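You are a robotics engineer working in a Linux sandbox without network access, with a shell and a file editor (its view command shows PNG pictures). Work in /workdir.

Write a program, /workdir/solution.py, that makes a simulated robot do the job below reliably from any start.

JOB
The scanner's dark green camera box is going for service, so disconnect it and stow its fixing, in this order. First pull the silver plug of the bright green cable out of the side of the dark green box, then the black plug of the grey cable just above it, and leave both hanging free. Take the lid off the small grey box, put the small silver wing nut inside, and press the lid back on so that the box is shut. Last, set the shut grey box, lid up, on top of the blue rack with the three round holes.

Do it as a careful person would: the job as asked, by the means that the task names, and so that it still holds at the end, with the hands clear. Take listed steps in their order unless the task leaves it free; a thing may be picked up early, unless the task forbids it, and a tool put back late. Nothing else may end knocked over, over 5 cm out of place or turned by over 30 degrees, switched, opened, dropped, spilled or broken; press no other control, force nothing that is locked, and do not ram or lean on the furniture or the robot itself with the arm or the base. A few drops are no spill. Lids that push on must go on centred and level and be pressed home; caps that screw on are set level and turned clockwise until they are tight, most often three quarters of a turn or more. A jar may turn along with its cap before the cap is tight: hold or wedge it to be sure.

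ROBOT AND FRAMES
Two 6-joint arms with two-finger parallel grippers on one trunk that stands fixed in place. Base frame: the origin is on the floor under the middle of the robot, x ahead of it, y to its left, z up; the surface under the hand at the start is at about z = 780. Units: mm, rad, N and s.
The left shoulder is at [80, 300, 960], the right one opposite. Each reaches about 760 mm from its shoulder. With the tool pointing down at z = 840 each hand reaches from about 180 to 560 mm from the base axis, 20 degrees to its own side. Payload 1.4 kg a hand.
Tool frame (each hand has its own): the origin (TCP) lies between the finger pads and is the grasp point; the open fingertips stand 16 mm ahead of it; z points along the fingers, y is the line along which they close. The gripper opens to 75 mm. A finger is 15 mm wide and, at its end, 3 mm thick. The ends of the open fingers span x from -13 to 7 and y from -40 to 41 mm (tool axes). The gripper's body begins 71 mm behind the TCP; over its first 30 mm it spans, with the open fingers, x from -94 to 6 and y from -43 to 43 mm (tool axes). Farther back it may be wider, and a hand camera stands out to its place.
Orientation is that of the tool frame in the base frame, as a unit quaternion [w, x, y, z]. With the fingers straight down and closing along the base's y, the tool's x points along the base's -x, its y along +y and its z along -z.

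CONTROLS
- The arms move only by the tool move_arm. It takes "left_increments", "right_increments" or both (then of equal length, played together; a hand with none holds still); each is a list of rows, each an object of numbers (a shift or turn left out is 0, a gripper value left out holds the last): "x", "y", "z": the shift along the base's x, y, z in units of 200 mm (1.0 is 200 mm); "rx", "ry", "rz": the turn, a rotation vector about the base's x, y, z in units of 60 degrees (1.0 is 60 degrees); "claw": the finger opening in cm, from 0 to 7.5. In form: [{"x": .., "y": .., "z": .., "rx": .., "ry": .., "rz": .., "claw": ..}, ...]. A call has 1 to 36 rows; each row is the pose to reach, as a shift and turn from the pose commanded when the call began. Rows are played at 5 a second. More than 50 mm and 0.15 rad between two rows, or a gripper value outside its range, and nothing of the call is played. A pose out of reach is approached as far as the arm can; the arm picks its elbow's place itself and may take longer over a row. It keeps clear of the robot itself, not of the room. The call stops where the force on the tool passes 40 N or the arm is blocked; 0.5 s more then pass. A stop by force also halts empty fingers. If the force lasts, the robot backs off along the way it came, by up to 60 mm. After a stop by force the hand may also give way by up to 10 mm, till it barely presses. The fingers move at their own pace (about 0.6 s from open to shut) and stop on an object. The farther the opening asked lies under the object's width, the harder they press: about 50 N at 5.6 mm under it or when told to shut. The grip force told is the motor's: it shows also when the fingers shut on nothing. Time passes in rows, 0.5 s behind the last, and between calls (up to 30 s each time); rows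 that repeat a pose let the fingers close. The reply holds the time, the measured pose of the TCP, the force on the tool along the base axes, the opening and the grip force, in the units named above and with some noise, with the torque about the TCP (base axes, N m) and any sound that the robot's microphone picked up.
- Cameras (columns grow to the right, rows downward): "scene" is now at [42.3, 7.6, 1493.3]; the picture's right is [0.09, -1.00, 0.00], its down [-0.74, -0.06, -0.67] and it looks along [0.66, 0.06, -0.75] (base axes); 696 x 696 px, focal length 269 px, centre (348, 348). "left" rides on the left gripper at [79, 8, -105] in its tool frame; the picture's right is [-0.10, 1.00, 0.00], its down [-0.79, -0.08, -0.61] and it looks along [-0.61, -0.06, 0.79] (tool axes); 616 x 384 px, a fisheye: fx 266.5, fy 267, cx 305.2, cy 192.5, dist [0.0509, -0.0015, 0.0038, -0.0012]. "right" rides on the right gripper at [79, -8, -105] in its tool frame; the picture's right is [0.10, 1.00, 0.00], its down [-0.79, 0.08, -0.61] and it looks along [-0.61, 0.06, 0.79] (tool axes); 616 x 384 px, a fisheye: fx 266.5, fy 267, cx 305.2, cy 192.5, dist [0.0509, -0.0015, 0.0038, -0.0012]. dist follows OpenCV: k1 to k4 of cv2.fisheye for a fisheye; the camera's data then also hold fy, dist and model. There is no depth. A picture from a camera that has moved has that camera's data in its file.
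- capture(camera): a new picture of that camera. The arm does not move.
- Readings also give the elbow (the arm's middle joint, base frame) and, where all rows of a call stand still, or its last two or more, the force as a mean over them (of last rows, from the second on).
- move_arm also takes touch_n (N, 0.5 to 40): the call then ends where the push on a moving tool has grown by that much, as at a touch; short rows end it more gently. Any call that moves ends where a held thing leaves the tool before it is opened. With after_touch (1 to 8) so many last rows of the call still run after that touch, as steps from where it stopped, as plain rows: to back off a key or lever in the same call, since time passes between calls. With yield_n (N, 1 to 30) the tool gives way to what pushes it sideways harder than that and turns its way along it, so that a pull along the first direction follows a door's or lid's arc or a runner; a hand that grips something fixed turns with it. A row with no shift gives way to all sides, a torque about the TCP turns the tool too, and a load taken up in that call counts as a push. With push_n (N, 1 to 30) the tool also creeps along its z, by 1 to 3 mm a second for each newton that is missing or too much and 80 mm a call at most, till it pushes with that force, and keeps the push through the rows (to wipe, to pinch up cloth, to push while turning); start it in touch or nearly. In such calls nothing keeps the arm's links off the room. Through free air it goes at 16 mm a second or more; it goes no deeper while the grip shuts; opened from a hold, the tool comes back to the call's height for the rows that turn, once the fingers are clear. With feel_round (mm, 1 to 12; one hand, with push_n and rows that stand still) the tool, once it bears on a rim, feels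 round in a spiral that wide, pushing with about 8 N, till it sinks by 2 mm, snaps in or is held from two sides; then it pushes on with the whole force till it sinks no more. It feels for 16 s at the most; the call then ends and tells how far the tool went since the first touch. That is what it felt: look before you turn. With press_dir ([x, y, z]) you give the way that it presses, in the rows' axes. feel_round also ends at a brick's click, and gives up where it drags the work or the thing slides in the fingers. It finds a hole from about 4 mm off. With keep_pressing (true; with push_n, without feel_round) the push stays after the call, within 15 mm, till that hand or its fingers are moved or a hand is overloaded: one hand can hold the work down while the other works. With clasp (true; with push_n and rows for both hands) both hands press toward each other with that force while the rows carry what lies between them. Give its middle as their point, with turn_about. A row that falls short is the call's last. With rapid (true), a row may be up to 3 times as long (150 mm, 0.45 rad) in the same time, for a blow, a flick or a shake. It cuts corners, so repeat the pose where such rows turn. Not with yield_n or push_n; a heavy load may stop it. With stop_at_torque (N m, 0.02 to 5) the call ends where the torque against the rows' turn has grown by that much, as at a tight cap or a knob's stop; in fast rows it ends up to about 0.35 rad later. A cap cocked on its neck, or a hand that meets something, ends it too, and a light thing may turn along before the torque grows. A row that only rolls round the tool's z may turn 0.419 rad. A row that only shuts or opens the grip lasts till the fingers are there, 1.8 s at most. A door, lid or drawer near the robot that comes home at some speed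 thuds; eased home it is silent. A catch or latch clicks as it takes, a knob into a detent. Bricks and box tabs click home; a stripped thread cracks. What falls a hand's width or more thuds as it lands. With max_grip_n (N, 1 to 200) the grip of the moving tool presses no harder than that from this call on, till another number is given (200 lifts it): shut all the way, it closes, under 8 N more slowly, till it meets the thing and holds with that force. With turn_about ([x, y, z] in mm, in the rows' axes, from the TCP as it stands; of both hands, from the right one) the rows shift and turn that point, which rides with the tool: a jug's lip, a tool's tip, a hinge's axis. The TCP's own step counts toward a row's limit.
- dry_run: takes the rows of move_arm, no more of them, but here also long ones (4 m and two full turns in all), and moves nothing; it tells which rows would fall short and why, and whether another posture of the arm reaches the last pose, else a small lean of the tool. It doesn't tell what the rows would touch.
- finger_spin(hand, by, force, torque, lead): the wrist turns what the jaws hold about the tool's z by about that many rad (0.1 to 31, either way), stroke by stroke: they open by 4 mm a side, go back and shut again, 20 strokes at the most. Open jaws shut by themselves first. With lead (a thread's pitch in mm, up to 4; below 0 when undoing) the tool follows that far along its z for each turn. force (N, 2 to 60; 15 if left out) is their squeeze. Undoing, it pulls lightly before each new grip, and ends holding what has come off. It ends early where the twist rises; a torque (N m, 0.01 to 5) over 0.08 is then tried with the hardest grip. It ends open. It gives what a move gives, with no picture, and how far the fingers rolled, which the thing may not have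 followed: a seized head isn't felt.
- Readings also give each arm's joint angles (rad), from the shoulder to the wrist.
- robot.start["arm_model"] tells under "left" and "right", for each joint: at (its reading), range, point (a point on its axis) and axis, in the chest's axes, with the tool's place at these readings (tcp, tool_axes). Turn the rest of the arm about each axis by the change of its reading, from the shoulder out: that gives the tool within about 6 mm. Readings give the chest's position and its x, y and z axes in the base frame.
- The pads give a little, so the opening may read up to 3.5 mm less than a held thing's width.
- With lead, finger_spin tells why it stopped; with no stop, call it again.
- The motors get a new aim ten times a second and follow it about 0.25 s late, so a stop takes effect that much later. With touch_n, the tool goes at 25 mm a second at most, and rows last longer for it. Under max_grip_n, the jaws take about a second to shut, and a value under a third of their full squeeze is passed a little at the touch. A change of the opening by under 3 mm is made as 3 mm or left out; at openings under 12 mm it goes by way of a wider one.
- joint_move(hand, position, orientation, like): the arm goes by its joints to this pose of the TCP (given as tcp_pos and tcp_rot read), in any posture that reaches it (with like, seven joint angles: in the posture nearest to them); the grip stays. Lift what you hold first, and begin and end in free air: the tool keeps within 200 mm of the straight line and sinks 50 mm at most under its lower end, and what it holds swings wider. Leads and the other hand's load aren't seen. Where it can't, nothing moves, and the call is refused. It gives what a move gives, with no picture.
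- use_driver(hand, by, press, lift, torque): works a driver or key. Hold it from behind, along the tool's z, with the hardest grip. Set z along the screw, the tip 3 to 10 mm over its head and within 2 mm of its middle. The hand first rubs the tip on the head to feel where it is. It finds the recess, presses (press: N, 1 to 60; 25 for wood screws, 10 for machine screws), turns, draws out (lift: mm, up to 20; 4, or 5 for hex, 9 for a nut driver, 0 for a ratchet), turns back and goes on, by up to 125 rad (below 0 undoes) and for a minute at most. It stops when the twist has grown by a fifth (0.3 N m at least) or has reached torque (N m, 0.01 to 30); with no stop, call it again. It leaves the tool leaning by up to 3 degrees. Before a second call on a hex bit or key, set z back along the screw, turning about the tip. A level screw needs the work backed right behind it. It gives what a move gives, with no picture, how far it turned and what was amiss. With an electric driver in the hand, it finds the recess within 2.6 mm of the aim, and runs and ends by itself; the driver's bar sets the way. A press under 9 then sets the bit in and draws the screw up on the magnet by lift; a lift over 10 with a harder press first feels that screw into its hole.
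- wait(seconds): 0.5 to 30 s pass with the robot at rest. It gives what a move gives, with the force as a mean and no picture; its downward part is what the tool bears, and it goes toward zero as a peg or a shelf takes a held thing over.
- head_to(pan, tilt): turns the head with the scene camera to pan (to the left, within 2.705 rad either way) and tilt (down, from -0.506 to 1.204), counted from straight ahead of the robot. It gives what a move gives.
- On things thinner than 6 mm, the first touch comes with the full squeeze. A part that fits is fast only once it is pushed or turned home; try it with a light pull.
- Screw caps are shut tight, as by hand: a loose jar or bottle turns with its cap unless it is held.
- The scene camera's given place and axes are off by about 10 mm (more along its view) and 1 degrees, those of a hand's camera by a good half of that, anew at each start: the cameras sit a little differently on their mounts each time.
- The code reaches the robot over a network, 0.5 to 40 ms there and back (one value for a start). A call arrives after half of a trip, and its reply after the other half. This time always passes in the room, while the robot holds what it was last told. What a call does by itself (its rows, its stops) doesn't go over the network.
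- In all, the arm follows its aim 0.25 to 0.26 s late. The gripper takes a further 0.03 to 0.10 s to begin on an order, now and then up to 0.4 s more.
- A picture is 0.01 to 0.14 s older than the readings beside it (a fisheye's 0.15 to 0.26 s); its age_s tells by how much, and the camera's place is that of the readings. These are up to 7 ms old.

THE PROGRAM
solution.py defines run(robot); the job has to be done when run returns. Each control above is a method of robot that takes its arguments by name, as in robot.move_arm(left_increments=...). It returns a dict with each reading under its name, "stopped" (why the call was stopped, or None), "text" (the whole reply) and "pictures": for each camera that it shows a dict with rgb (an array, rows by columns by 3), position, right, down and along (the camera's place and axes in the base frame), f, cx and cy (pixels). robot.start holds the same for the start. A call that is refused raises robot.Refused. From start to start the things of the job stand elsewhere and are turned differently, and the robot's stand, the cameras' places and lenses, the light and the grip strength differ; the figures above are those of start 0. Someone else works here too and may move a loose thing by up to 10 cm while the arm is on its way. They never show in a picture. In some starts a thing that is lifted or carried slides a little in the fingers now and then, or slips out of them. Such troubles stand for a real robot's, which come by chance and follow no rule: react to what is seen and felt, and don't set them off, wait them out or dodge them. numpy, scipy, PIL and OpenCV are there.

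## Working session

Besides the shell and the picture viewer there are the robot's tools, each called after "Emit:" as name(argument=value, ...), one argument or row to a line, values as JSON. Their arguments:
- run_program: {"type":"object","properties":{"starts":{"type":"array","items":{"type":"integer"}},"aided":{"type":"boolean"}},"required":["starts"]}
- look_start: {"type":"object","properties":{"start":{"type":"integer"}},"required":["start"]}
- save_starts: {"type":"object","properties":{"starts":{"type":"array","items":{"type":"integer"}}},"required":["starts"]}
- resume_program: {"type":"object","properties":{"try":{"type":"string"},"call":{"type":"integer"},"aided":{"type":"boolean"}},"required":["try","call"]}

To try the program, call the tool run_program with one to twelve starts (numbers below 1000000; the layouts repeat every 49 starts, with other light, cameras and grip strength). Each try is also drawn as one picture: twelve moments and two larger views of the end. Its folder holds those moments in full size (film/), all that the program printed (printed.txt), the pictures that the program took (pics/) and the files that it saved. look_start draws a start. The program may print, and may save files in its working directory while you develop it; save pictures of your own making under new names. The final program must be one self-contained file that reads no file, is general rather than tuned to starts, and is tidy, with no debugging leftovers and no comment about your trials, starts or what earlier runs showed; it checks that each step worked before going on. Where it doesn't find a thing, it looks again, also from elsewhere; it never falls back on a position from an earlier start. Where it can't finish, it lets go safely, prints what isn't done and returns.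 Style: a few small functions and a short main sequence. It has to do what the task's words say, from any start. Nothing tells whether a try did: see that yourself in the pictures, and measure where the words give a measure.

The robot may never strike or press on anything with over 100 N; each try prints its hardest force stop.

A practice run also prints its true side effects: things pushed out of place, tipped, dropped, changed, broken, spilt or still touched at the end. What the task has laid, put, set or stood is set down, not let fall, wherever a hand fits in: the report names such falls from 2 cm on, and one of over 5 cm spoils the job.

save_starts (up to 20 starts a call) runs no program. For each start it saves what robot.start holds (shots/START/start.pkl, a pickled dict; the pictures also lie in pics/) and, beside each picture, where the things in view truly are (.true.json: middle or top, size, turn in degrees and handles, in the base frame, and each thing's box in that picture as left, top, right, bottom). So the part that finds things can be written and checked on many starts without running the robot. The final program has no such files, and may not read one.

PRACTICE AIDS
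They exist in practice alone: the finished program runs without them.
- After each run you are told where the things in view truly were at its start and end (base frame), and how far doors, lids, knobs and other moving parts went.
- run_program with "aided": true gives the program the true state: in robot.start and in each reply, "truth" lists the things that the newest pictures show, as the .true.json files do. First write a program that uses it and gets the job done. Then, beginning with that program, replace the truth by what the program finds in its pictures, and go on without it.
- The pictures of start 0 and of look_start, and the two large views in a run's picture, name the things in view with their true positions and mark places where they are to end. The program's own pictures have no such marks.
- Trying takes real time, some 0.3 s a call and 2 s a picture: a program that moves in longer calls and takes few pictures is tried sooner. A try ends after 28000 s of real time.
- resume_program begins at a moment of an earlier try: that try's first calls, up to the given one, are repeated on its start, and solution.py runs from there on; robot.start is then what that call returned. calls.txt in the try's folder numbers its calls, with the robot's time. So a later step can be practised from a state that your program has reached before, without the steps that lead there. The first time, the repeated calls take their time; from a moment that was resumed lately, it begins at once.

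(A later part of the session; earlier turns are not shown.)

Emit:
run_program(
  starts=[120,121,122,123,124,125,126,127,128,129,130,131],
  aided=true,
)

```text
start 120: the program ran to its end; ended at 354 s after 253 calls; force stops 0; side effects: none; picture: runs/067_start120/film.png
truly, at the start (base frame, mm): data plug middle [600.0, 226.0, 1226.0], turned -120.0 degrees; trigger plug middle [609.0, 231.0, 1268.0], turned -120.0 degrees; parts box middle [348.0, -50.0, 802.0], turned -90.0 degrees; wing nut middle [436.0, 153.0, 790.0], turned -160.0 degrees; blue component rack middle [667.0, -91.0, 830.0], turned 147.0 degrees; parts box lid middle [348.0, 400.0, 835.0], turned -90.0 degrees; parts box middle [348.0, 400.0, 802.0], turned -90.0 degrees; parts box lid middle [348.0, -50.0, 835.0], turned -90.0 degrees; black scanner lead middle [712.0, 447.0, 937.0]; spray can button middle [605.0, 615.0, 927.0], slid to -0.0 (shut 0.0, open 4.0); matting spray can middle [605.0, 615.0, 848.0], turned -90.0 degrees; black link cable middle [657.0, 389.0, 1161.0]; green data cable middle [604.0, 291.0, 1241.0]; camera box data socket middle [629.0, 209.0, 1226.0], slid to -0.0 (shut 0.0, open 0.0); grey trigger cable middle [604.0, 282.0, 1270.0]
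truly, at the end (base frame, mm): data plug middle [603.0, 245.0, 1178.0], turned -128.0 degrees; trigger plug middle [607.0, 252.0, 1233.0], turned -123.0 degrees; parts box middle [619.0, -52.0, 848.0], turned -63.0 degrees; wing nut middle [622.0, -58.0, 840.0], turned 116.0 degrees; blue component rack middle [667.0, -91.0, 830.0], turned 147.0 degrees; parts box lid middle [348.0, 400.0, 835.0], turned -90.0 degrees; parts box middle [348.0, 400.0, 802.0], turned -90.0 degrees; gauge block middle [370.0, 770.0, 794.0], turned -85.0 degrees; gauge block middle [370.0, 835.0, 791.0], turned -89.0 degrees; gauge block tray middle [370.0, 835.0, 784.0], turned -90.0 degrees
truly, parts that move: spray can button slides from 0 (shut) to 4 (open) mm: -0 at the start, -0 to -0 on the way, -0 at the end; camera box data socket slides from 0 (shut) to 0 (open) mm: -0 at the start, -0 to -0 on the way, 0 at the end; camera box trigger socket slides from 0 (shut) to 0 (open) mm: 0 at the start, 0 to 0 on the way, 0 at the end
The job is done.

start 121: the program ran to its end; ended at 354 s after 257 calls; force stops 0; side effects: none; picture: runs/067_start121/film.png
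truly, at the start (base frame, mm): data plug middle [600.0, 226.0, 1226.0], turned -120.0 degrees; trigger plug middle [609.0, 231.0, 1268.0], turned -120.0 degrees; parts box middle [495.0, -50.0, 802.0], turned -90.0 degrees; wing nut middle [425.0, 24.0, 790.0], turned -55.0 degrees; blue component rack middle [708.0, -67.0, 830.0], turned 107.0 degrees; parts box lid middle [495.0, 400.0, 835.0], turned -90.0 degrees; parts box middle [495.0, 400.0, 802.0], turned -90.0 degrees; parts box lid middle [495.0, -50.0, 835.0], turned -90.0 degrees; black scanner lead middle [712.0, 447.0, 937.0]; matting spray can middle [605.0, 615.0, 848.0], turned -90.0 degrees; spray can button middle [605.0, 615.0, 927.0], slid to -0.0 (shut 0.0, open 4.0); black link cable middle [657.0, 389.0, 1161.0]; green data cable middle [604.0, 291.0, 1241.0]; camera box data socket middle [629.0, 209.0, 1226.0], slid to -0.0 (shut 0.0, open 0.0); grey trigger cable middle [604.0, 282.0, 1270.0]
truly, at the end (base frame, mm): data plug middle [603.0, 245.0, 1178.0], turned -129.0 degrees; trigger plug middle [606.0, 253.0, 1230.0], turned -126.0 degrees; parts box middle [725.0, -128.0, 848.0], turned -74.0 degrees; blue component rack middle [708.0, -67.0, 830.0], turned 107.0 degrees; gauge block middle [370.0, 770.0, 794.0], turned -85.0 degrees; gauge block middle [370.0, 835.0, 791.0], turned -89.0 degrees; gauge block tray middle [370.0, 835.0, 784.0], turned -90.0 degrees
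truly, parts that move: spray can button slides from 0 (shut) to 4 (open) mm: -0 at the start, -0 to -0 on the way, -0 at the end; camera box data socket slides from 0 (shut) to 0 (open) mm: -0 at the start, -0 to -0 on the way, 0 at the end; camera box trigger socket slides from 0 (shut) to 0 (open) mm: 0 at the start, 0 to 0 on the way, 0 at the end; turning ring rack turns from 0 (shut) to 180 (open) degrees: -0 at the start, -0 to -0 on the way, -0 at the end
The job is done.

start 122: the program ran to its end; ended at 382 s after 265 calls; force stops 0; side effects: none; picture: runs/067_start122/film.png
truly, at the start (base frame, mm): data plug middle [650.0, 226.0, 1226.0], turned -120.0 degrees; trigger plug middle [659.0, 231.0, 1268.0], turned -120.0 degrees; parts box middle [460.0, 37.0, 802.0], turned -90.0 degrees; wing nut middle [427.0, 215.0, 790.0], turned -81.0 degrees; blue component rack middle [642.0, -211.0, 830.0], turned -72.0 degrees; parts box lid middle [460.0, 487.0, 835.0], turned -90.0 degrees; parts box middle [460.0, 487.0, 802.0], turned -90.0 degrees; parts box lid middle [460.0, 37.0, 835.0], turned -90.0 degrees; black scanner lead middle [762.0, 447.0, 937.0]; spray can button middle [655.0, 615.0, 927.0], slid to -0.0 (shut 0.0, open 4.0); matting spray can middle [655.0, 615.0, 848.0], turned -90.0 degrees; black link cable middle [707.0, 389.0, 1161.0]; green data cable middle [654.0, 291.0, 1241.0]
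truly, at the end (base frame, mm): data plug middle [653.0, 245.0, 1178.0], turned -129.0 degrees; trigger plug middle [657.0, 253.0, 1229.0], turned -127.0 degrees; parts box middle [626.0, -151.0, 848.0], turned -160.0 degrees; blue component rack middle [642.0, -211.0, 830.0], turned -72.0 degrees; parts box lid middle [460.0, 487.0, 835.0], turned -90.0 degrees; gauge block middle [420.0, 770.0, 794.0], turned -85.0 degrees; parts box middle [460.0, 487.0, 802.0], turned -90.0 degrees
truly, parts that move: spray can button slides from 0 (shut) to 4 (open) mm: -0 at the start, -0 to -0 on the way, -0 at the end; camera box data socket slides from 0 (shut) to 0 (open) mm: -0 at the start, -0 to -0 on the way, 0 at the end; camera box trigger socket slides from 0 (shut) to 0 (open) mm: 0 at the start, 0 to 0 on the way, 0 at the end; calibrate key slides from 0 (shut) to 3 (open) mm: -0 at the start, -0 to -0 on the way, -0 at the end
The job is done.

start 123: the program ran to its end; ended at 389 s after 269 calls; force stops 0; side effects: none; picture: runs/067_start123/film.png
truly, at the start (base frame, mm): data plug middle [700.0, 226.0, 1226.0], turned -120.0 degrees; trigger plug middle [709.0, 231.0, 1268.0], turned -120.0 degrees; parts box middle [476.0, -50.0, 802.0], turned -90.0 degrees; wing nut middle [472.0, 77.0, 790.0], turned 3.0 degrees; blue component rack middle [689.0, -47.0, 830.0], turned 113.0 degrees; parts box lid middle [476.0, 400.0, 835.0], turned -90.0 degrees; parts box middle [476.0, 400.0, 802.0], turned -90.0 degrees; parts box lid middle [476.0, -50.0, 835.0], turned -90.0 degrees; black scanner lead middle [812.0, 447.0, 937.0]; spray can button middle [705.0, 615.0, 927.0], slid to -0.0 (shut 0.0, open 4.0); matting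 spray can middle [705.0, 615.0, 848.0], turned -90.0 degrees
truly, at the end (base frame, mm): data plug middle [702.0, 245.0, 1178.0], turned -129.0 degrees; trigger plug middle [706.0, 250.0, 1227.0], turned -128.0 degrees; parts box middle [720.0, -98.0, 848.0], turned -76.0 degrees; wing nut middle [719.0, -98.0, 840.0], turned -1.0 degrees; blue component rack middle [689.0, -47.0, 830.0], turned 113.0 degrees
truly, parts that move: spray can button slides from 0 (shut) to 4 (open) mm: -0 at the start, -0 to -0 on the way, -0 at the end; camera box data socket slides from 0 (shut) to 0 (open) mm: -0 at the start, -0 to -0 on the way, 0 at the end; camera box trigger socket slides from 0 (shut) to 0 (open) mm: 0 at the start, 0 to 0 on the way, 0 at the end
The job is done.

start 124: the program ran to its end; ended at 393 s after 271 calls; force stops 0; side effects: none; picture: runs/067_start124/film.png
truly, at the start (base frame, mm): data plug middle [650.0, 226.0, 1226.0], turned -120.0 degrees; trigger plug middle [659.0, 231.0, 1268.0], turned -120.0 degrees; parts box middle [460.0, 55.0, 802.0], turned -90.0 degrees; wing nut middle [494.0, 146.0, 790.0], turned 166.0 degrees; blue component rack middle [732.0, -121.0, 830.0], turned -67.0 degrees; parts box lid middle [460.0, 505.0, 835.0], turned -90.0 degrees; parts box middle [460.0, 505.0, 802.0], turned -90.0 degrees; parts box lid middle [460.0, 55.0, 835.0], turned -90.0 degrees; black scanner lead middle [762.0, 447.0, 937.0]; spray can button middle [655.0, 615.0, 927.0], slid to -0.0 (shut 0.0, open 4.0); matting spray can middle [655.0, 615.0, 848.0], turned -90.0 degrees; black link cable middle [707.0, 389.0, 1161.0]; green data cable middle [654.0, 291.0, 1241.0]; camera box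 data socket middle [679.0, 209.0, 1226.0], slid to -0.0 (shut 0.0, open 0.0)
truly, at the end (base frame, mm): data plug middle [653.0, 245.0, 1178.0], turned -129.0 degrees; trigger plug middle [656.0, 250.0, 1231.0], turned -125.0 degrees; parts box middle [698.0, -67.0, 848.0], turned -66.0 degrees; wing nut middle [701.0, -71.0, 840.0], turned 114.0 degrees; blue component rack middle [732.0, -121.0, 830.0], turned -67.0 degrees; parts box lid middle [460.0, 505.0, 835.0], turned -90.0 degrees; gauge block middle [420.0, 770.0, 794.0], turned -85.0 degrees; parts box middle [460.0, 505.0, 802.0], turned -90.0 degrees
truly, parts that move: spray can button slides from 0 (shut) to 4 (open) mm: -0 at the start, -0 to -0 on the way, -0 at the end; camera box data socket slides from 0 (shut) to 0 (open) mm: -0 at the start, -0 to -0 on the way, 0 at the end; camera box trigger socket slides from 0 (shut) to 0 (open) mm: 0 at the start, 0 to 0 on the way, 0 at the end
The job is done.

start 125: the program ran to its end; ended at 367 s after 250 calls; force stops 0; side effects: none; picture: runs/067_start125/film.png
truly, at the start (base frame, mm): data plug middle [600.0, 226.0, 1226.0], turned -120.0 degrees; trigger plug middle [609.0, 231.0, 1268.0], turned -120.0 degrees; parts box middle [332.0, -50.0, 802.0], turned -90.0 degrees; wing nut middle [310.0, 147.0, 790.0], turned -72.0 degrees; blue component rack middle [569.0, -143.0, 830.0], turned 119.0 degrees; parts box lid middle [332.0, 400.0, 835.0], turned -90.0 degrees; parts box middle [332.0, 400.0, 802.0], turned -90.0 degrees; parts box lid middle [332.0, -50.0, 835.0], turned -90.0 degrees; black scanner lead middle [712.0, 447.0, 937.0]; spray can button middle [605.0, 615.0, 927.0],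 slid to -0.0 (shut 0.0, open 4.0); matting spray can middle [605.0, 615.0, 848.0], turned -90.0 degrees; black link cable middle [657.0, 389.0, 1161.0]; green data cable middle [604.0, 291.0, 1241.0]; camera box data socket middle [629.0, 209.0, 1226.0], slid to -0.0 (shut 0.0, open 0.0); grey trigger cable middle [604.0, 282.0, 1270.0]
truly, at the end (base frame, mm): data plug middle [603.0, 245.0, 1178.0], turned -128.0 degrees; trigger plug middle [606.0, 250.0, 1231.0], turned -125.0 degrees; parts box middle [600.0, -200.0, 848.0], turned -100.0 degrees; blue component rack middle [569.0, -143.0, 830.0], turned 119.0 degrees; parts box lid middle [332.0, 400.0, 835.0], turned -90.0 degrees; parts box middle [332.0, 400.0, 802.0], turned -90.0 degrees; gauge block middle [370.0, 770.0, 794.0], turned -85.0 degrees; gauge block tray middle [370.0, 835.0, 784.0], turned -90.0 degrees
truly, parts that move: spray can button slides from 0 (shut) to 4 (open) mm: -0 at the start, -0 to -0 on the way, -0 at the end; camera box data socket slides from 0 (shut) to 0 (open) mm: -0 at the start, -0 to -0 on the way, 0 at the end; camera box trigger socket slides from 0 (shut) to 0 (open) mm: 0 at the start, 0 to 0 on the way, 0 at the end
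The job is done.

start 126: the program ran to its end; ended at 411 s after 279 calls; force stops 0; side effects: none; picture: runs/067_start126/film.png
truly, at the start (base frame, mm): data plug middle [650.0, 276.0, 1226.0], turned -120.0 degrees; trigger plug middle [659.0, 281.0, 1268.0], turned -120.0 degrees; parts box middle [488.0, 0.0, 802.0], turned -90.0 degrees; wing nut middle [519.0, 135.0, 790.0], turned -16.0 degrees; blue component rack middle [733.0, -139.0, 830.0], turned -106.0 degrees; parts box lid middle [488.0, 450.0, 835.0], turned -90.0 degrees; parts box middle [488.0, 450.0, 802.0], turned -90.0 degrees; parts box lid middle [488.0, 0.0, 835.0], turned -90.0 degrees; black scanner lead middle [762.0, 497.0, 937.0]; black link cable middle [707.0, 439.0, 1161.0]; green data cable middle [654.0, 341.0, 1241.0]; camera box data socket middle [679.0, 259.0, 1226.0], slid to -0.0 (shut 0.0, open 0.0)
truly, at the end (base frame, mm): data plug middle [653.0, 295.0, 1178.0], turned -128.0 degrees; trigger plug middle [655.0, 298.0, 1232.0], turned -127.0 degrees; parts box middle [726.0, -198.0, 848.0], turned -77.0 degrees; wing nut middle [731.0, -201.0, 840.0], turned -78.0 degrees; blue component rack middle [733.0, -139.0, 830.0], turned -105.0 degrees
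truly, parts that move: camera box data socket slides from 0 (shut) to 0 (open) mm: -0 at the start, -0 to -0 on the way, 0 at the end; camera box trigger socket slides from 0 (shut) to 0 (open) mm: 0 at the start, 0 to 0 on the way, 0 at the end
The job is done.

start 127: the program ran to its end; ended at 342 s after 254 calls; force stops 0; side effects: none; picture: runs/067_start127/film.png
truly, at the start (base frame, mm): data plug middle [335.0, 655.0, 1226.0], turned -75.0 degrees; trigger plug middle [338.0, 665.0, 1268.0], turned -75.0 degrees; parts box middle [419.0, 348.0, 802.0], turned -45.0 degrees; wing nut middle [296.0, 419.0, 790.0], turned -110.0 degrees; blue component rack middle [735.0, 352.0, 830.0], turned 42.0 degrees; parts box lid middle [419.0, 348.0, 835.0], turned -45.0 degrees
truly, at the end (base frame, mm): data plug middle [323.0, 670.0, 1178.0], turned -84.0 degrees; trigger plug middle [321.0, 677.0, 1232.0], turned -79.0 degrees; parts box middle [694.0, 309.0, 848.0], turned -99.0 degrees; blue component rack middle [735.0, 352.0, 830.0], turned 42.0 degrees; parts box lid middle [100.0, 666.0, 835.0], turned -45.0 degrees; parts box middle [100.0, 666.0, 802.0], turned -45.0 degrees
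truly, parts that move: camera box data socket slides from 0 (shut) to 0 (open) mm: -0 at the start, -0 to -0 on the way, 0 at the end; camera box trigger socket slides from 0 (shut) to 0 (open) mm: 0 at the start, 0 to 0 on the way, 0 at the end; spray can button slides from 0 (shut) to 4 (open) mm: -0 at the start, -0 to -0 on the way, -0 at the end
The job is done.

start 128: the program ran to its end; ended at 423 s after 295 calls; force stops 0; side effects: none; picture: runs/067_start128/film.png
truly, at the start (base frame, mm): data plug middle [650.0, 226.0, 1226.0], turned -120.0 degrees; trigger plug middle [659.0, 231.0, 1268.0], turned -120.0 degrees; parts box middle [460.0, 72.0, 802.0], turned -90.0 degrees; wing nut middle [409.0, 160.0, 790.0], turned 158.0 degrees; blue component rack middle [716.0, -156.0, 830.0], turned -119.0 degrees; parts box lid middle [460.0, 522.0, 835.0], turned -90.0 degrees; parts box lid middle [460.0, 72.0, 835.0], turned -90.0 degrees; parts box middle [460.0, 522.0, 802.0], turned -90.0 degrees; black scanner lead middle [762.0, 447.0, 937.0]; spray can button middle [655.0, 615.0, 927.0], slid to -0.0 (shut 0.0, open 4.0); matting spray can middle [655.0, 615.0, 848.0], turned -90.0 degrees; black link cable middle [707.0, 389.0, 1161.0]; green data cable middle [654.0, 291.0, 1241.0]
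truly, at the end (base frame, mm): data plug middle [653.0, 245.0, 1178.0], turned -128.0 degrees; trigger plug middle [656.0, 251.0, 1232.0], turned -125.0 degrees; parts box middle [690.0, -209.0, 848.0], turned 179.0 degrees; blue component rack middle [716.0, -156.0, 830.0], turned -119.0 degrees; parts box lid middle [460.0, 522.0, 835.0], turned -90.0 degrees; gauge block middle [420.0, 770.0, 794.0], turned -85.0 degrees
truly, parts that move: spray can button slides from 0 (shut) to 4 (open) mm: -0 at the start, -0 to -0 on the way, -0 at the end; camera box data socket slides from 0 (shut) to 0 (open) mm: -0 at the start, -0 to -0 on the way, 0 at the end; camera box trigger socket slides from 0 (shut) to 0 (open) mm: 0 at the start, 0 to 0 on the way, 0 at the end
The job is done.

start 129: the program ran to its end; ended at 345 s after 259 calls; force stops 0; side effects: none; picture: runs/067_start129/film.png
truly, at the start (base frame, mm): data plug middle [700.0, 226.0, 1226.0], turned -120.0 degrees; trigger plug middle [709.0, 231.0, 1268.0], turned -120.0 degrees; parts box middle [510.0, 21.0, 802.0], turned -90.0 degrees; wing nut middle [599.0, 234.0, 790.0], turned -140.0 degrees; blue component rack middle [639.0, -178.0, 830.0], turned 172.0 degrees; parts box lid middle [510.0, 471.0, 835.0], turned -90.0 degrees; parts box middle [510.0, 471.0, 802.0], turned -90.0 degrees; parts box lid middle [510.0, 21.0, 835.0], turned -90.0 degrees; black scanner lead middle [812.0, 447.0, 937.0]; matting spray can middle [705.0, 615.0, 848.0], turned -90.0 degrees; spray can button middle [705.0, 615.0, 927.0], slid to -0.0 (shut 0.0, open 4.0)
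truly, at the end (base frame, mm): data plug middle [703.0, 245.0, 1178.0], turned -128.0 degrees; trigger plug middle [704.0, 252.0, 1225.0], turned -133.0 degrees; parts box middle [582.0, -167.0, 848.0], turned -128.0 degrees; blue component rack middle [639.0, -178.0, 830.0], turned 171.0 degrees
truly, parts that move: spray can button slides from 0 (shut) to 4 (open) mm: -0 at the start, -0 to -0 on the way, -0 at the end; camera box data socket slides from 0 (shut) to 0 (open) mm: -0 at the start, -0 to -0 on the way, 0 at the end; camera box trigger socket slides from 0 (shut) to 0 (open) mm: 0 at the start, 0 to 0 on the way, 0 at the end
The job is done.

start 130: the program ran to its end; ended at 383 s after 257 calls; force stops 0; side effects: none; picture: runs/067_start130/film.png
truly, at the start (base frame, mm): data plug middle [650.0, 226.0, 1226.0], turned -120.0 degrees; trigger plug middle [659.0, 231.0, 1268.0], turned -120.0 degrees; parts box middle [403.0, -50.0, 802.0], turned -90.0 degrees; wing nut middle [481.0, 75.0, 790.0], turned -72.0 degrees; blue component rack middle [648.0, -63.0, 830.0], turned -103.0 degrees; parts box lid middle [403.0, 400.0, 835.0], turned -90.0 degrees; parts box middle [403.0, 400.0, 802.0], turned -90.0 degrees; parts box lid middle [403.0, -50.0, 835.0], turned -90.0 degrees; black scanner lead middle [762.0, 447.0, 937.0]; matting spray can middle [655.0, 615.0, 848.0], turned -90.0 degrees; spray can button middle [655.0, 615.0, 927.0], slid to -0.0 (shut 0.0, open 4.0); black link cable middle [707.0, 389.0, 1161.0]; green data cable middle [654.0, 291.0, 1241.0]
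truly, at the end (base frame, mm): data plug middle [652.0, 245.0, 1178.0], turned -129.0 degrees; trigger plug middle [655.0, 248.0, 1233.0], turned -126.0 degrees; parts box middle [639.0, -122.0, 848.0], turned -62.0 degrees; wing nut middle [642.0, -127.0, 840.0], turned -79.0 degrees; blue component rack middle [648.0, -63.0, 830.0], turned -103.0 degrees; parts box lid middle [403.0, 400.0, 835.0], turned -90.0 degrees; parts box middle [403.0, 400.0, 802.0], turned -90.0 degrees; gauge block middle [420.0, 770.0, 794.0], turned -85.0 degrees
truly, parts that move: spray can button slides from 0 (shut) to 4 (open) mm: -0 at the start, -0 to -0 on the way, -0 at the end; camera box data socket slides from 0 (shut) to 0 (open) mm: -0 at the start, -0 to -0 on the way, 0 at the end; camera box trigger socket slides from 0 (shut) to 0 (open) mm: 0 at the start, 0 to 0 on the way, 0 at the end
The job is done.

start 131: the program ran to its end; ended at 398 s after 259 calls; force stops 0; side effects: none; picture: runs/067_start131/film.png
truly, at the start (base frame, mm): data plug middle [700.0, 226.0, 1226.0], turned -120.0 degrees; trigger plug middle [709.0, 231.0, 1268.0], turned -120.0 degrees; parts box middle [510.0, 22.0, 802.0], turned -90.0 degrees; wing nut middle [426.0, 230.0, 790.0], turned 151.0 degrees; blue component rack middle [776.0, -206.0, 830.0], turned 171.0 degrees; parts box lid middle [510.0, 472.0, 835.0], turned -90.0 degrees; parts box middle [510.0, 472.0, 802.0], turned -90.0 degrees; parts box lid middle [510.0, 22.0, 835.0], turned -90.0 degrees; black scanner lead middle [812.0, 447.0, 937.0]; spray can button middle [705.0, 615.0, 927.0], slid to -0.0 (shut 0.0, open 4.0); matting spray can middle [705.0, 615.0, 848.0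], turned -90.0 degrees
truly, at the end (base frame, mm): data plug middle [703.0, 245.0, 1178.0], turned -129.0 degrees; trigger plug middle [707.0, 252.0, 1229.0], turned -125.0 degrees; parts box middle [717.0, -202.0, 848.0], turned -148.0 degrees; blue component rack middle [776.0, -206.0, 830.0], turned 171.0 degrees
truly, parts that move: spray can button slides from 0 (shut) to 4 (open) mm: -0 at the start, -0 to -0 on the way, -0 at the end; camera box data socket slides from 0 (shut) to 0 (open) mm: -0 at the start, -0 to -0 on the way, 0 at the end; camera box trigger socket slides from 0 (shut) to 0 (open) mm: 0 at the start, 0 to 0 on the way, 0 at the end; calibrate key slides from 0 (shut) to 3 (open) mm: -0 at the start, -0 to -0 on the way, -0 at the end
The job is done.
```

```bash
cd /workdir; diff -r src dev/src_v8 && echo same; cat src/*.py > solution.py; wc solution.py; python -m py_compile solution.py && echo ok; python -m pyflakes solution.py 2>&1 | head; grep -n -i -E "truth|debug|dbg|start[ _]?[0-9]|trial|earlier run|open\(" solution.py | head -30
```

```text
same
 1341  7582 62768 solution.py
ok
python3.13: No module named pyflakes
934:def stands_open(scene, hand):
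1088:    if not stands_open(scene, hand):
1092:        if not stands_open(scene, hand):
1229:    while stands_open(scene, hand) and presses < 4:
```

```bash
cd /workdir; cat src/a_base.py src/b_arm.py src/c_vision.py
```

```text
"""Unplugs the scanner's camera box, shuts the wing nut in the grey box and sets that on the rack.

Lengths are in mm, forces in N and angles in degrees (joint angles in rad). Poses are 4 x 4
matrices in the base frame.
"""
import itertools
from contextlib import suppress

import cv2
import numpy as np
from numpy.linalg import inv, norm
from scipy.ndimage import map_coordinates
from scipy.optimize import least_squares
from scipy.spatial import cKDTree
from scipy.spatial.transform import Rotation

UP = np.array([0.0, 0.0, 1.0])
SHOULDER = np.array([80.0, 300.0])
TABLE = 780.0


class Failed(Exception):
    """A step did not have its effect."""


# ---------------------------------------------------------------- geometry

def turn(x=0.0, y=0.0, z=0.0):
    return cv2.Rodrigues(np.radians([x, y, z]).astype(float))[0]


def frame(position=(0, 0, 0), rotation=np.eye(3)):
    pose = np.eye(4)
    pose[:3, 3], pose[:3, :3] = position, rotation
    return pose


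def place(pose, points):
    return np.asarray(points, float) @ pose[:3, :3].T + pose[:3, 3]


def shifted(pose, shift):
    return frame(shift) @ pose


def raised(pose, height):
    return shifted(pose, UP * height)


def unit(vectors):
    return vectors / (norm(vectors, axis=-1, keepdims=True) + 1e-12)


def bearing(vector):
    return np.degrees(np.arctan2(vector[1], vector[0]))


def upright(pose, level):
    return frame([*pose[:2, 3], level], turn(z=bearing(pose[:3, 0])))


def change(start, end):
    """Shift and rotation vector from one pose to another."""
    twist = np.degrees(cv2.Rodrigues(end[:3, :3] @ start[:3, :3].T)[0][:, 0])
    return end[:3, 3] - start[:3, 3], twist


def pointing(yaw, lean, roll=0.0):
    """Tool orientation: lean 0 points down, lean 90 points level along yaw."""
    return turn(z=yaw) @ turn(y=180 - lean) @ turn(z=roll)


def block(x, y, z, radius=0):
    """Corner points of a block given by its three ranges; its upright edges may be rounded."""
    arc = [radius * (1 - turn(z=angle)[:2, 0]) for angle in np.arange(0, 91, 22.5)]
    return np.array([[x[i] + (1 - 2 * i) * inset[0], y[j] + (1 - 2 * j) * inset[1], level]
                     for i, j, inset, level in itertools.product((0, 1), (0, 1), arc, z)])


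def lattice(*ranges, step=12):
    """Points that fill a block."""
    return np.array(list(itertools.product(*(np.linspace(a, b, int(np.ceil((b - a) / step)) + 1) for a, b in ranges))))


# ---------------------------------------------------------------- arms

class Arm:
    JOINTS = [0, 1, 3, 4, 5, 6]
    FRICTION = np.array([0.003, 0.010, 0.007, 0.006, 0.005, 0.003])   # rad a joint trails its aim
    STIFFNESS = np.array([80, 80, 80, 10, 10, 10]) * 1000.0           # N mm per rad
    LONGEST = 529                                                     # from the shoulder to the wrist

    def __init__(self, robot, side, errors):
        self.robot, self.side, self.errors = robot, side, errors
        model, chest = robot.start["arm_model"][side], np.array(robot.start["chest position"])
        self.rest, self.limits, points, axes = (
            np.array(model[key])[self.JOINTS] for key in ("at", "range", "point", "axis"))
        self.points, self.axes = points + chest, unit(axes)
        self.home = frame(model["tcp"] + chest, Rotation.from_matrix(np.transpose(model["tool_axes"])).as_matrix())
        self.wrist = place(inv(self.home), self.points[3])
        self.heading, self.reply, self.heard = np.zeros(6), robot.start, ""
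        self.forget()
        self.aim, self.wanted = self.told, self.angles

    def forget(self, doubt=12):
        """Drops what was learnt of the tool's true place, but for the error that most sightings have in common."""
        self.sag, self.doubt = np.zeros(6), doubt
        self.assume(np.median(self.errors, 0), np.zeros(6))

    def assume(self, offset, bias):
        self.offset, self.bias = offset, bias
        self.read(self.reply)

    def read(self, reply):
        angles = np.array(reply[self.side + "_joint angles"])[self.JOINTS]
        self.told, self.angles = self.forward(angles)[0], angles + self.bias
        self.pose = shifted(self.forward(self.angles)[0], self.offset)
        self.width, self.reply = reply[self.side + "_grip_width"], reply
        self.heard += str(reply.get("heard", ""))

    def correct(self, truly):
        """Takes in where the tool truly is; an error in its orientation is put down to the wrist's joints."""
        for _ in range(3):
            shift, twist = change(self.pose, truly)
            wrist = np.linalg.solve(self.forward(self.angles)[1][3:, 3:], np.radians(twist))
            self.assume(self.offset + shift, self.bias + np.r_[0, 0, 0, wrist])

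    def forward(self, angles):
        """Tool pose and Jacobian at the given joint angles."""
        link, points, axes = np.eye(4), [], []
        for point, axis, angle in zip(self.points, self.axes, np.degrees(angles - self.rest)):
            points.append(place(link, point))
            axes.append(link[:3, :3] @ axis)
            rotation = turn(*axis * angle)
            link = link @ frame(point - rotation @ point, rotation)
        pose = link @ self.home
        return pose, np.hstack([np.cross(axes, pose[:3, 3] - points), axes]).T

    def solve(self, goal, slack=1.0):
        """Joint angles for a tool pose, or None if it is out of reach by more than the slack."""
        angles, scale = self.rest.copy(), np.repeat([1 / 300, 1], 3)
        angles[0] = np.radians(self.yaw_to(goal[:3, 3])) * self.axes[0, 2]
        for _ in range(25):
            pose, jacobian = self.forward(angles)
            shift, twist = change(pose, goal)
            error, jacobian = np.r_[shift - self.offset, np.radians(twist)] * scale, jacobian * scale[:, None]
            if norm(error) < 3e-4:
                return angles
            step = np.linalg.solve(jacobian.T @ jacobian + 1e-3 * np.eye(6), jacobian.T @ error)
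            angles = np.clip(angles + step * min(1, 0.5 / abs(step).max()), *(self.limits + [0.02, -0.02]).T)
        return angles if 300 * norm(error) < slack else None

    def stretch(self, pose):
        return norm(place(pose, self.wrist) - self.offset - [*self.points[0, :2], self.points[1, 2]])

    def strain(self, pose):
        """A cost that grows as the arm is stretched or cramped and as the wrist is bent aside."""
        stretch, aside = self.stretch(pose), np.cross(UP, self.outward(pose)) @ pose[:3, [0, 2]]
        if stretch > self.LONGEST:
            return np.inf
        spare = max(min(self.LONGEST + 5 - stretch, stretch - 170), 2)
        return 100 / spare + max(stretch - 495, 0) / 3 + 5 * aside @ aside

    def reaches(self, pose):
        """Whether the arm gets to a pose with its elbow bent and the hand clear of its shoulder and of the stand."""
        points = place(pose, OPEN_HAND) - self.offset
        at_shoulder = norm(points[:, :2] - self.points[0, :2], axis=1).min() <= 100
        at_stand = (points[:, [0, 2]] < [195, 835]).all(1).any()
        return not (at_shoulder or at_stand) and self.stretch(pose) < self.LONGEST and self.solve(pose) is not None

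    def at_ease(self, pose):
        """Whether the wrist's joints are well away from their stops at a pose."""
        angles = self.solve(pose)
        return angles is not None and abs(self.limits.T - angles)[:, 3:].min() > 0.35

    def within_reach(self, pose):
        """The pose, moved toward or away from the shoulder, and at worst turned, as far as the arm demands."""
        ways = itertools.product(range(-300, 200, 5), (0, 15, -15, 30, -30))
        for distance, angle in sorted(ways, key=lambda way: abs(way[0]) + 8 * abs(way[1])):
            eased = frame(pose[:3, 3] + self.outward(pose) * distance, turn(z=angle) @ pose[:3, :3])
            if self.reaches(eased):
                return eased
        raise Failed(f"a pose is out of the {self.side} arm's reach")

    def outward(self, pose):
        return turn(z=self.yaw_to(pose[:3, 3]))[:, 0]

    def distance_to(self, pose):
        return norm(pose[:2, 3] - self.points[0, :2])

    def yaw(self):
        return np.degrees(self.angles[0]) * self.axes[0, 2]

    def yaw_to(self, point):
        return bearing(point[:2] - self.points[0, :2])

    def swung(self, yaw):
        """The motion of turning the whole arm about its shoulder."""
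        return frame(self.points[0], turn(z=yaw)) @ frame(-self.points[0])

    def between(self, start, end, part):
        """The pose at a part of the way from one to another, on an arc round the shoulder."""
        swing = self.yaw_to(end[:3, 3]) - self.yaw_to(start[:3, 3])
        shift, twist = change(start, self.swung(-swing) @ end)
        return self.swung(swing * part) @ frame(start[:3, 3] + shift * part, turn(*twist * part) @ start[:3, :3])

    def command(self, angles):
        return self.forward(angles - self.bias + self.heading * self.FRICTION + self.sag)[0]

    def aim_for(self, goal, force=(0, 0, 0), at=None):
        """The command that brings the tool to a pose against friction and exerts a force there or at a point."""
        excess = max(self.stretch(goal) - self.LONGEST - 3, 0)
        angles = self.solve(shifted(goal, -self.outward(goal) * excess), 12)
        if angles is None or excess > 12:
            raise Failed(f"a pose is out of the {self.side} arm's reach")
        torque = np.zeros(3) if at is None else np.cross(at - goal[:3, 3], force)
        self.wanted = angles + self.forward(angles)[1].T @ np.r_[force, torque] / self.STIFFNESS
        to_go = self.wanted - self.angles
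        self.heading = np.where(abs(to_go) > 0.0015, np.sign(to_go), self.heading)
        return self.command(self.wanted)

    def move(self, goal, step=40, force=(0, 0, 0)):
        play({self: self.aim_for(goal, force)}, step)

    def reach(self, goal, step=40, within=3.0):
        """Goes to a pose in free air and corrects until the readings agree with it."""
        for _ in range(5):
            self.move(goal, step)
            self.sag = np.clip(self.sag + 0.5 * (self.wanted - self.angles), -0.04, 0.04)
            shift, twist = change(self.pose, goal)
            if max(norm(shift), norm(twist)) < within:
                return

    def lower(self, goal, beyond=5):
        """Comes straight down to a pose, aiming a little beyond it so as to touch."""
        self.reach(raised(goal, 10), 8, 1.5)
        self.move(raised(goal, -beyond), 4)

    def fold(self, yaw):
        """Draws the hand in above the table and turns the arm to a yaw."""
        folded = frame([*self.points[0, :2] + [290, 0], 1000], pointing(0, 30))
        for angle in (self.yaw_to(self.told[:3, 3]), yaw):
            self.move(shifted(self.swung(angle) @ folded, self.offset))

    def grip(self, opening):
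        play({self: self.aim}, claw=opening / 10)
        return self.width


def increment(start, end, **claw):
    """The row of move_arm that leads from one pose to another."""
    amounts = np.concatenate(change(start, end)) / np.repeat([200, 60], 3)
    return dict(zip(("x", "y", "z", "rx", "ry", "rz"), amounts.tolist()), **claw)


def play(aims, step=40, **claw):
    """Moves one or both arms to new aims, by about a step in each row."""
    paces = [change(arm.between(arm.aim, aim, part), arm.between(arm.aim, aim, part + 0.1))
             for arm, aim in aims.items() for part in (0, 0.9)]
    count = int(10 * max(max(norm(shift) / step, norm(twist) / min(7, step / 2)) for shift, twist in paces)) + 1
    ways = {arm: [arm.between(arm.aim, aim, row / count) for row in range(1, count + 1)] for arm, aim in aims.items()}
    for first in range(0, count, 36):
        rows = {arm.side + "_increments": [increment(arm.aim, pose, **claw) for pose in way[first:first + 36]]
                for arm, way in ways.items()}
        reply = next(iter(aims)).robot.move_arm(**rows)
        short, missed = any("out of reach" in key for key in reply), 0
        for arm, way in ways.items():
            arm.read(reply)
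            last = way[:first + 36][-1]
            arm.aim = arm.told if reply["stopped"] else arm.command(arm.angles) if short else last
            missed = max(missed, norm(change(arm.aim, last)[0]))
        if reply["stopped"] or missed > 20:
            raise Failed(f"a move ended early: {reply['stopped'] or 'it fell short'}")


# ---------------------------------------------------------------- pictures

class View:
    """A picture with its camera."""

    def __init__(self, picture, pose=None):
        axes = np.column_stack([picture[key] for key in ("right", "down", "along")])
        self.pose = frame(picture["position"], Rotation.from_matrix(axes).as_matrix()) if pose is None else pose
        self.focal = np.array([picture["f"], picture.get("fy", picture["f"])])
        self.centre = np.array([picture["cx"], picture["cy"]])
        self.angles = np.linspace(0, 1.5, 1500)
        self.radii = (self.angles * np.polyval([*picture["dist"][::-1], 1], self.angles ** 2)
                      if "dist" in picture else np.tan(self.angles))
        self.rgb = np.asarray(picture["rgb"], np.float32)
        smooth = cv2.GaussianBlur(self.rgb, (0, 0), 0.8) + 5
        grey = smooth.mean(2)
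        cast = np.median((smooth / grey[..., None])[grey > np.median(grey)], 0)
        red, green, blue = (smooth / cast).transpose(2, 0, 1)
        self.channels = {"tone": grey / (np.median(grey) + 15), "green": 3 * (green - red) / (green + red)}
        self.colours = {"green": (green > 1.15 * red) & (blue < 1.25 * green),
                        "blue": (green > 1.3 * red) & (blue > 1.3 * green) & (blue - green < 3.5 * (green - red)),
                        "red": red > 1.5 * green}

    def without(self, *bodies):
        """Blanks the pixels that some convex bodies cover, so that they carry no edges."""
        for channel in self.channels.values():
            channel[filled(channel.shape, map(self.project, bodies), 2)] = np.nan
        return self

    def project(self, points):
        local = place(inv(self.pose), points)
        aside = np.hypot(local[..., 0], local[..., 1]) + 1e-9
        radius = np.interp(np.arctan2(aside, local[..., 2]), self.angles, self.radii)
        return local[..., :2] * (radius / aside)[..., None] * self.focal + self.centre

    def rays(self, pixels):
        flat = (np.asarray(pixels, float) - self.centre) / self.focal
        angle = np.interp(norm(flat, axis=-1, keepdims=True), self.radii, self.angles)
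        return np.concatenate([unit(flat) * np.sin(angle), np.cos(angle)], -1) @ self.pose[:3, :3].T

    def hit(self, pixels, level):
        """Where the rays of the pixels meet a level plane."""
        rays, eye = self.rays(pixels), self.pose[:3, 3]
        return eye + rays * (level - eye[2]) / rays[..., 2:]

    def drawn(self, edges):
        """Pixels and inward normals of edge pieces."""
        ends = self.project(edges)
        along = unit(ends[..., 1, :] - ends[..., 0, :])
        return ends[..., 0, :], along[..., ::-1] * [1, -1]

    def contrast(self, channel, pixels, across):
        return sample(self.channels[channel], pixels + across) - sample(self.channels[channel], pixels - across)


def sample(image, pixels):
    return map_coordinates(image, [pixels[..., 1], pixels[..., 0]], order=1, cval=np.nan)


def filled(size, pixel_sets, margin=0):
    """Mask of the convex hulls of some sets of pixels."""
    mask = np.zeros(size, np.uint8)
    for pixels in pixel_sets:
        cv2.fillConvexPoly(mask, cv2.convexHull(np.round(pixels).astype(np.int32)), 1)
    return cv2.dilate(mask, np.ones((2 * margin + 1,) * 2)) > 0


def solid(mask):
    """The mask without its thin parts."""
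    return cv2.morphologyEx(np.uint8(mask), cv2.MORPH_OPEN, np.ones((5, 5)))


def labelled(mask):
    return cv2.connectedComponents(np.uint8(mask), connectivity=4)[1]


def blobs(mask, least):
    """Pixels of each patch of the mask with at least so many, largest first."""
    _, labels, stats, _ = cv2.connectedComponentsWithStats(np.uint8(mask))
    ranked = 1 + np.argsort(-stats[1:, cv2.CC_STAT_AREA])
    return [np.argwhere(labels == label)[:, ::-1] for label in ranked if stats[label, cv2.CC_STAT_AREA] >= least]


def pieces(corners, spacing):
    """Short edge pieces spread evenly along a chain of corners."""
    length = np.r_[0, np.cumsum(norm(np.diff(corners, axis=0), axis=1))]
    marks = np.arange(spacing / 2, length[-1] - 0.1, spacing)[:, None] + [0, 0.1]
    return np.stack([np.interp(marks, length, column) for column in np.transpose(corners)], -1)


class Shape:
    """Convex parts, front ones first, each brighter (1), darker (-1) or either (0) than what is around it."""

    def __init__(self, channel, spacing, *parts):
        self.channel, self.spacing, self.parts = channel, spacing, parts

    def edges(self, eye):
        side = unit(np.cross(eye, [0.3, 0.9, 0.1]))
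        axes = np.column_stack([side, np.cross(side, unit(eye)), -unit(eye)])

        def flat(points):
            local = (points - eye) @ axes
            return np.float32(local[:, :2] / local[:, 2:] * norm(eye))

        edges, signs, fronts = [], [], []
        for points, sign in self.parts:
            rim = points[cv2.convexHull(flat(points), clockwise=True, returnPoints=False)[:, 0]]
            part = pieces(np.vstack([rim, rim[:1]]), self.spacing)
            for piece, spot in zip(part, flat(part[:, 0]).tolist()):
                if all(cv2.pointPolygonTest(front, spot, True) < -1 for front in fronts):
                    edges.append(piece)
                    signs.append(sign)
            fronts.append(flat(rim))
        return np.array(edges), np.array(signs)


class Outline:
    """Open chains of corners with the dark side on their left."""
    channel = "tone"

    def __init__(self, chains):
        self.pieces = np.concatenate([pieces(chain, 2) for chain in chains])

    def edges(self, eye):
        return self.pieces, np.ones(len(self.pieces))


def nudged(pose, offset):
    return pose @ frame(offset[:3], turn(*offset[3:]))


def signed(contrast, signs):
    return np.nan_to_num(np.where(signs, contrast * signs, abs(contrast)))


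def search(view, shape, guess, spread, random):
    """Offset from the guess at which the shape's outline has most contrast, by narrowing random search."""
    offsets, leader = random.normal(size=(1200, 6)) * spread, np.zeros(6)
    for width in (6, 5, 4, 3, 3, 2, 2, 1.5, 1.5):
        edges, signs = shape.edges(place(inv(nudged(guess, leader)), view.pose[:3, 3]))
        rotations = Rotation.from_rotvec(offsets[:, 3:], degrees=True).as_matrix()
        moved = edges[::2] @ rotations.transpose(0, 2, 1)[:, None] + offsets[:, None, None, :3]
        pixels, inward = view.drawn(place(guess, moved))
        contrast = signed(view.contrast(shape.channel, pixels, inward * width), signs[::2])
        score = np.tanh(contrast / 0.15).mean(1) - 0.002 * ((offsets / spread) ** 2).sum(1)
        elite = offsets[np.argsort(-score)[:30]]
        leader = elite[0]
        offsets = np.vstack([elite, np.repeat(elite[:15], 20, 0) + random.multivariate_normal(
            np.zeros(6), np.cov(elite.T) / 3, 300)])
    return leader


def refine(view, shape, guess, spread, offset):
    """Draws a shape's outline onto the edges next to it."""
    for span in (4, 3, 2):
        edges, signs = shape.edges(place(inv(nudged(guess, offset)), view.pose[:3, 3]))
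        pixels, inward = view.drawn(place(nudged(guess, offset), edges))
        steps = np.arange(-span, span + 0.1, 0.25)[:, None]
        raw = view.contrast(shape.channel, pixels + steps[..., None] * inward, inward)
        contrast = signed(raw, signs)
        peaks = contrast[1:-1] * (contrast[1:-1] >= np.maximum(contrast[2:], contrast[:-2]))
        nearest = np.argmax(peaks * np.exp(-0.5 * (steps[1:-1] / span) ** 2), 0)
        weight = np.clip(peaks[nearest, np.arange(len(edges))] / 0.04 - 0.5, 0, 1)
        targets = pixels + steps[1:-1][nearest] * inward

        def misses(offset):
            return ((view.project(place(nudged(guess, offset), edges[:, 0])) - targets) * inward).sum(1)

        offset = least_squares(lambda x: np.r_[weight * np.arctan(misses(x) * 3 / span), x / spread],
                               offset, x_scale=spread, max_nfev=15).x
    matched = (abs(misses(offset)) < 1) & (weight > 0)
    return nudged(guess, offset), matched.sum() / max(np.isfinite(raw).all(0).sum(), len(edges) / 2)


def fit(view, shape, guess, spread, searches=4):
    """Pose of a shape near a guess, and the share of its visible outline that lies on edges."""
    spread, random = np.array(spread, float), np.random.default_rng(0)
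    fits = [refine(view, shape, guess, spread, np.zeros(6))]
    for turning in 0.93 ** np.arange(searches):
        if best(fits)[1] < 0.8:
            offset = search(view, shape, guess, spread * np.repeat([1, turning], 3), random)
            fits.append(refine(view, shape, guess, spread, offset))
    return best(fits)


def best(fits):
    return max(fits, key=lambda found: found[1], default=(None, 0.0))
```

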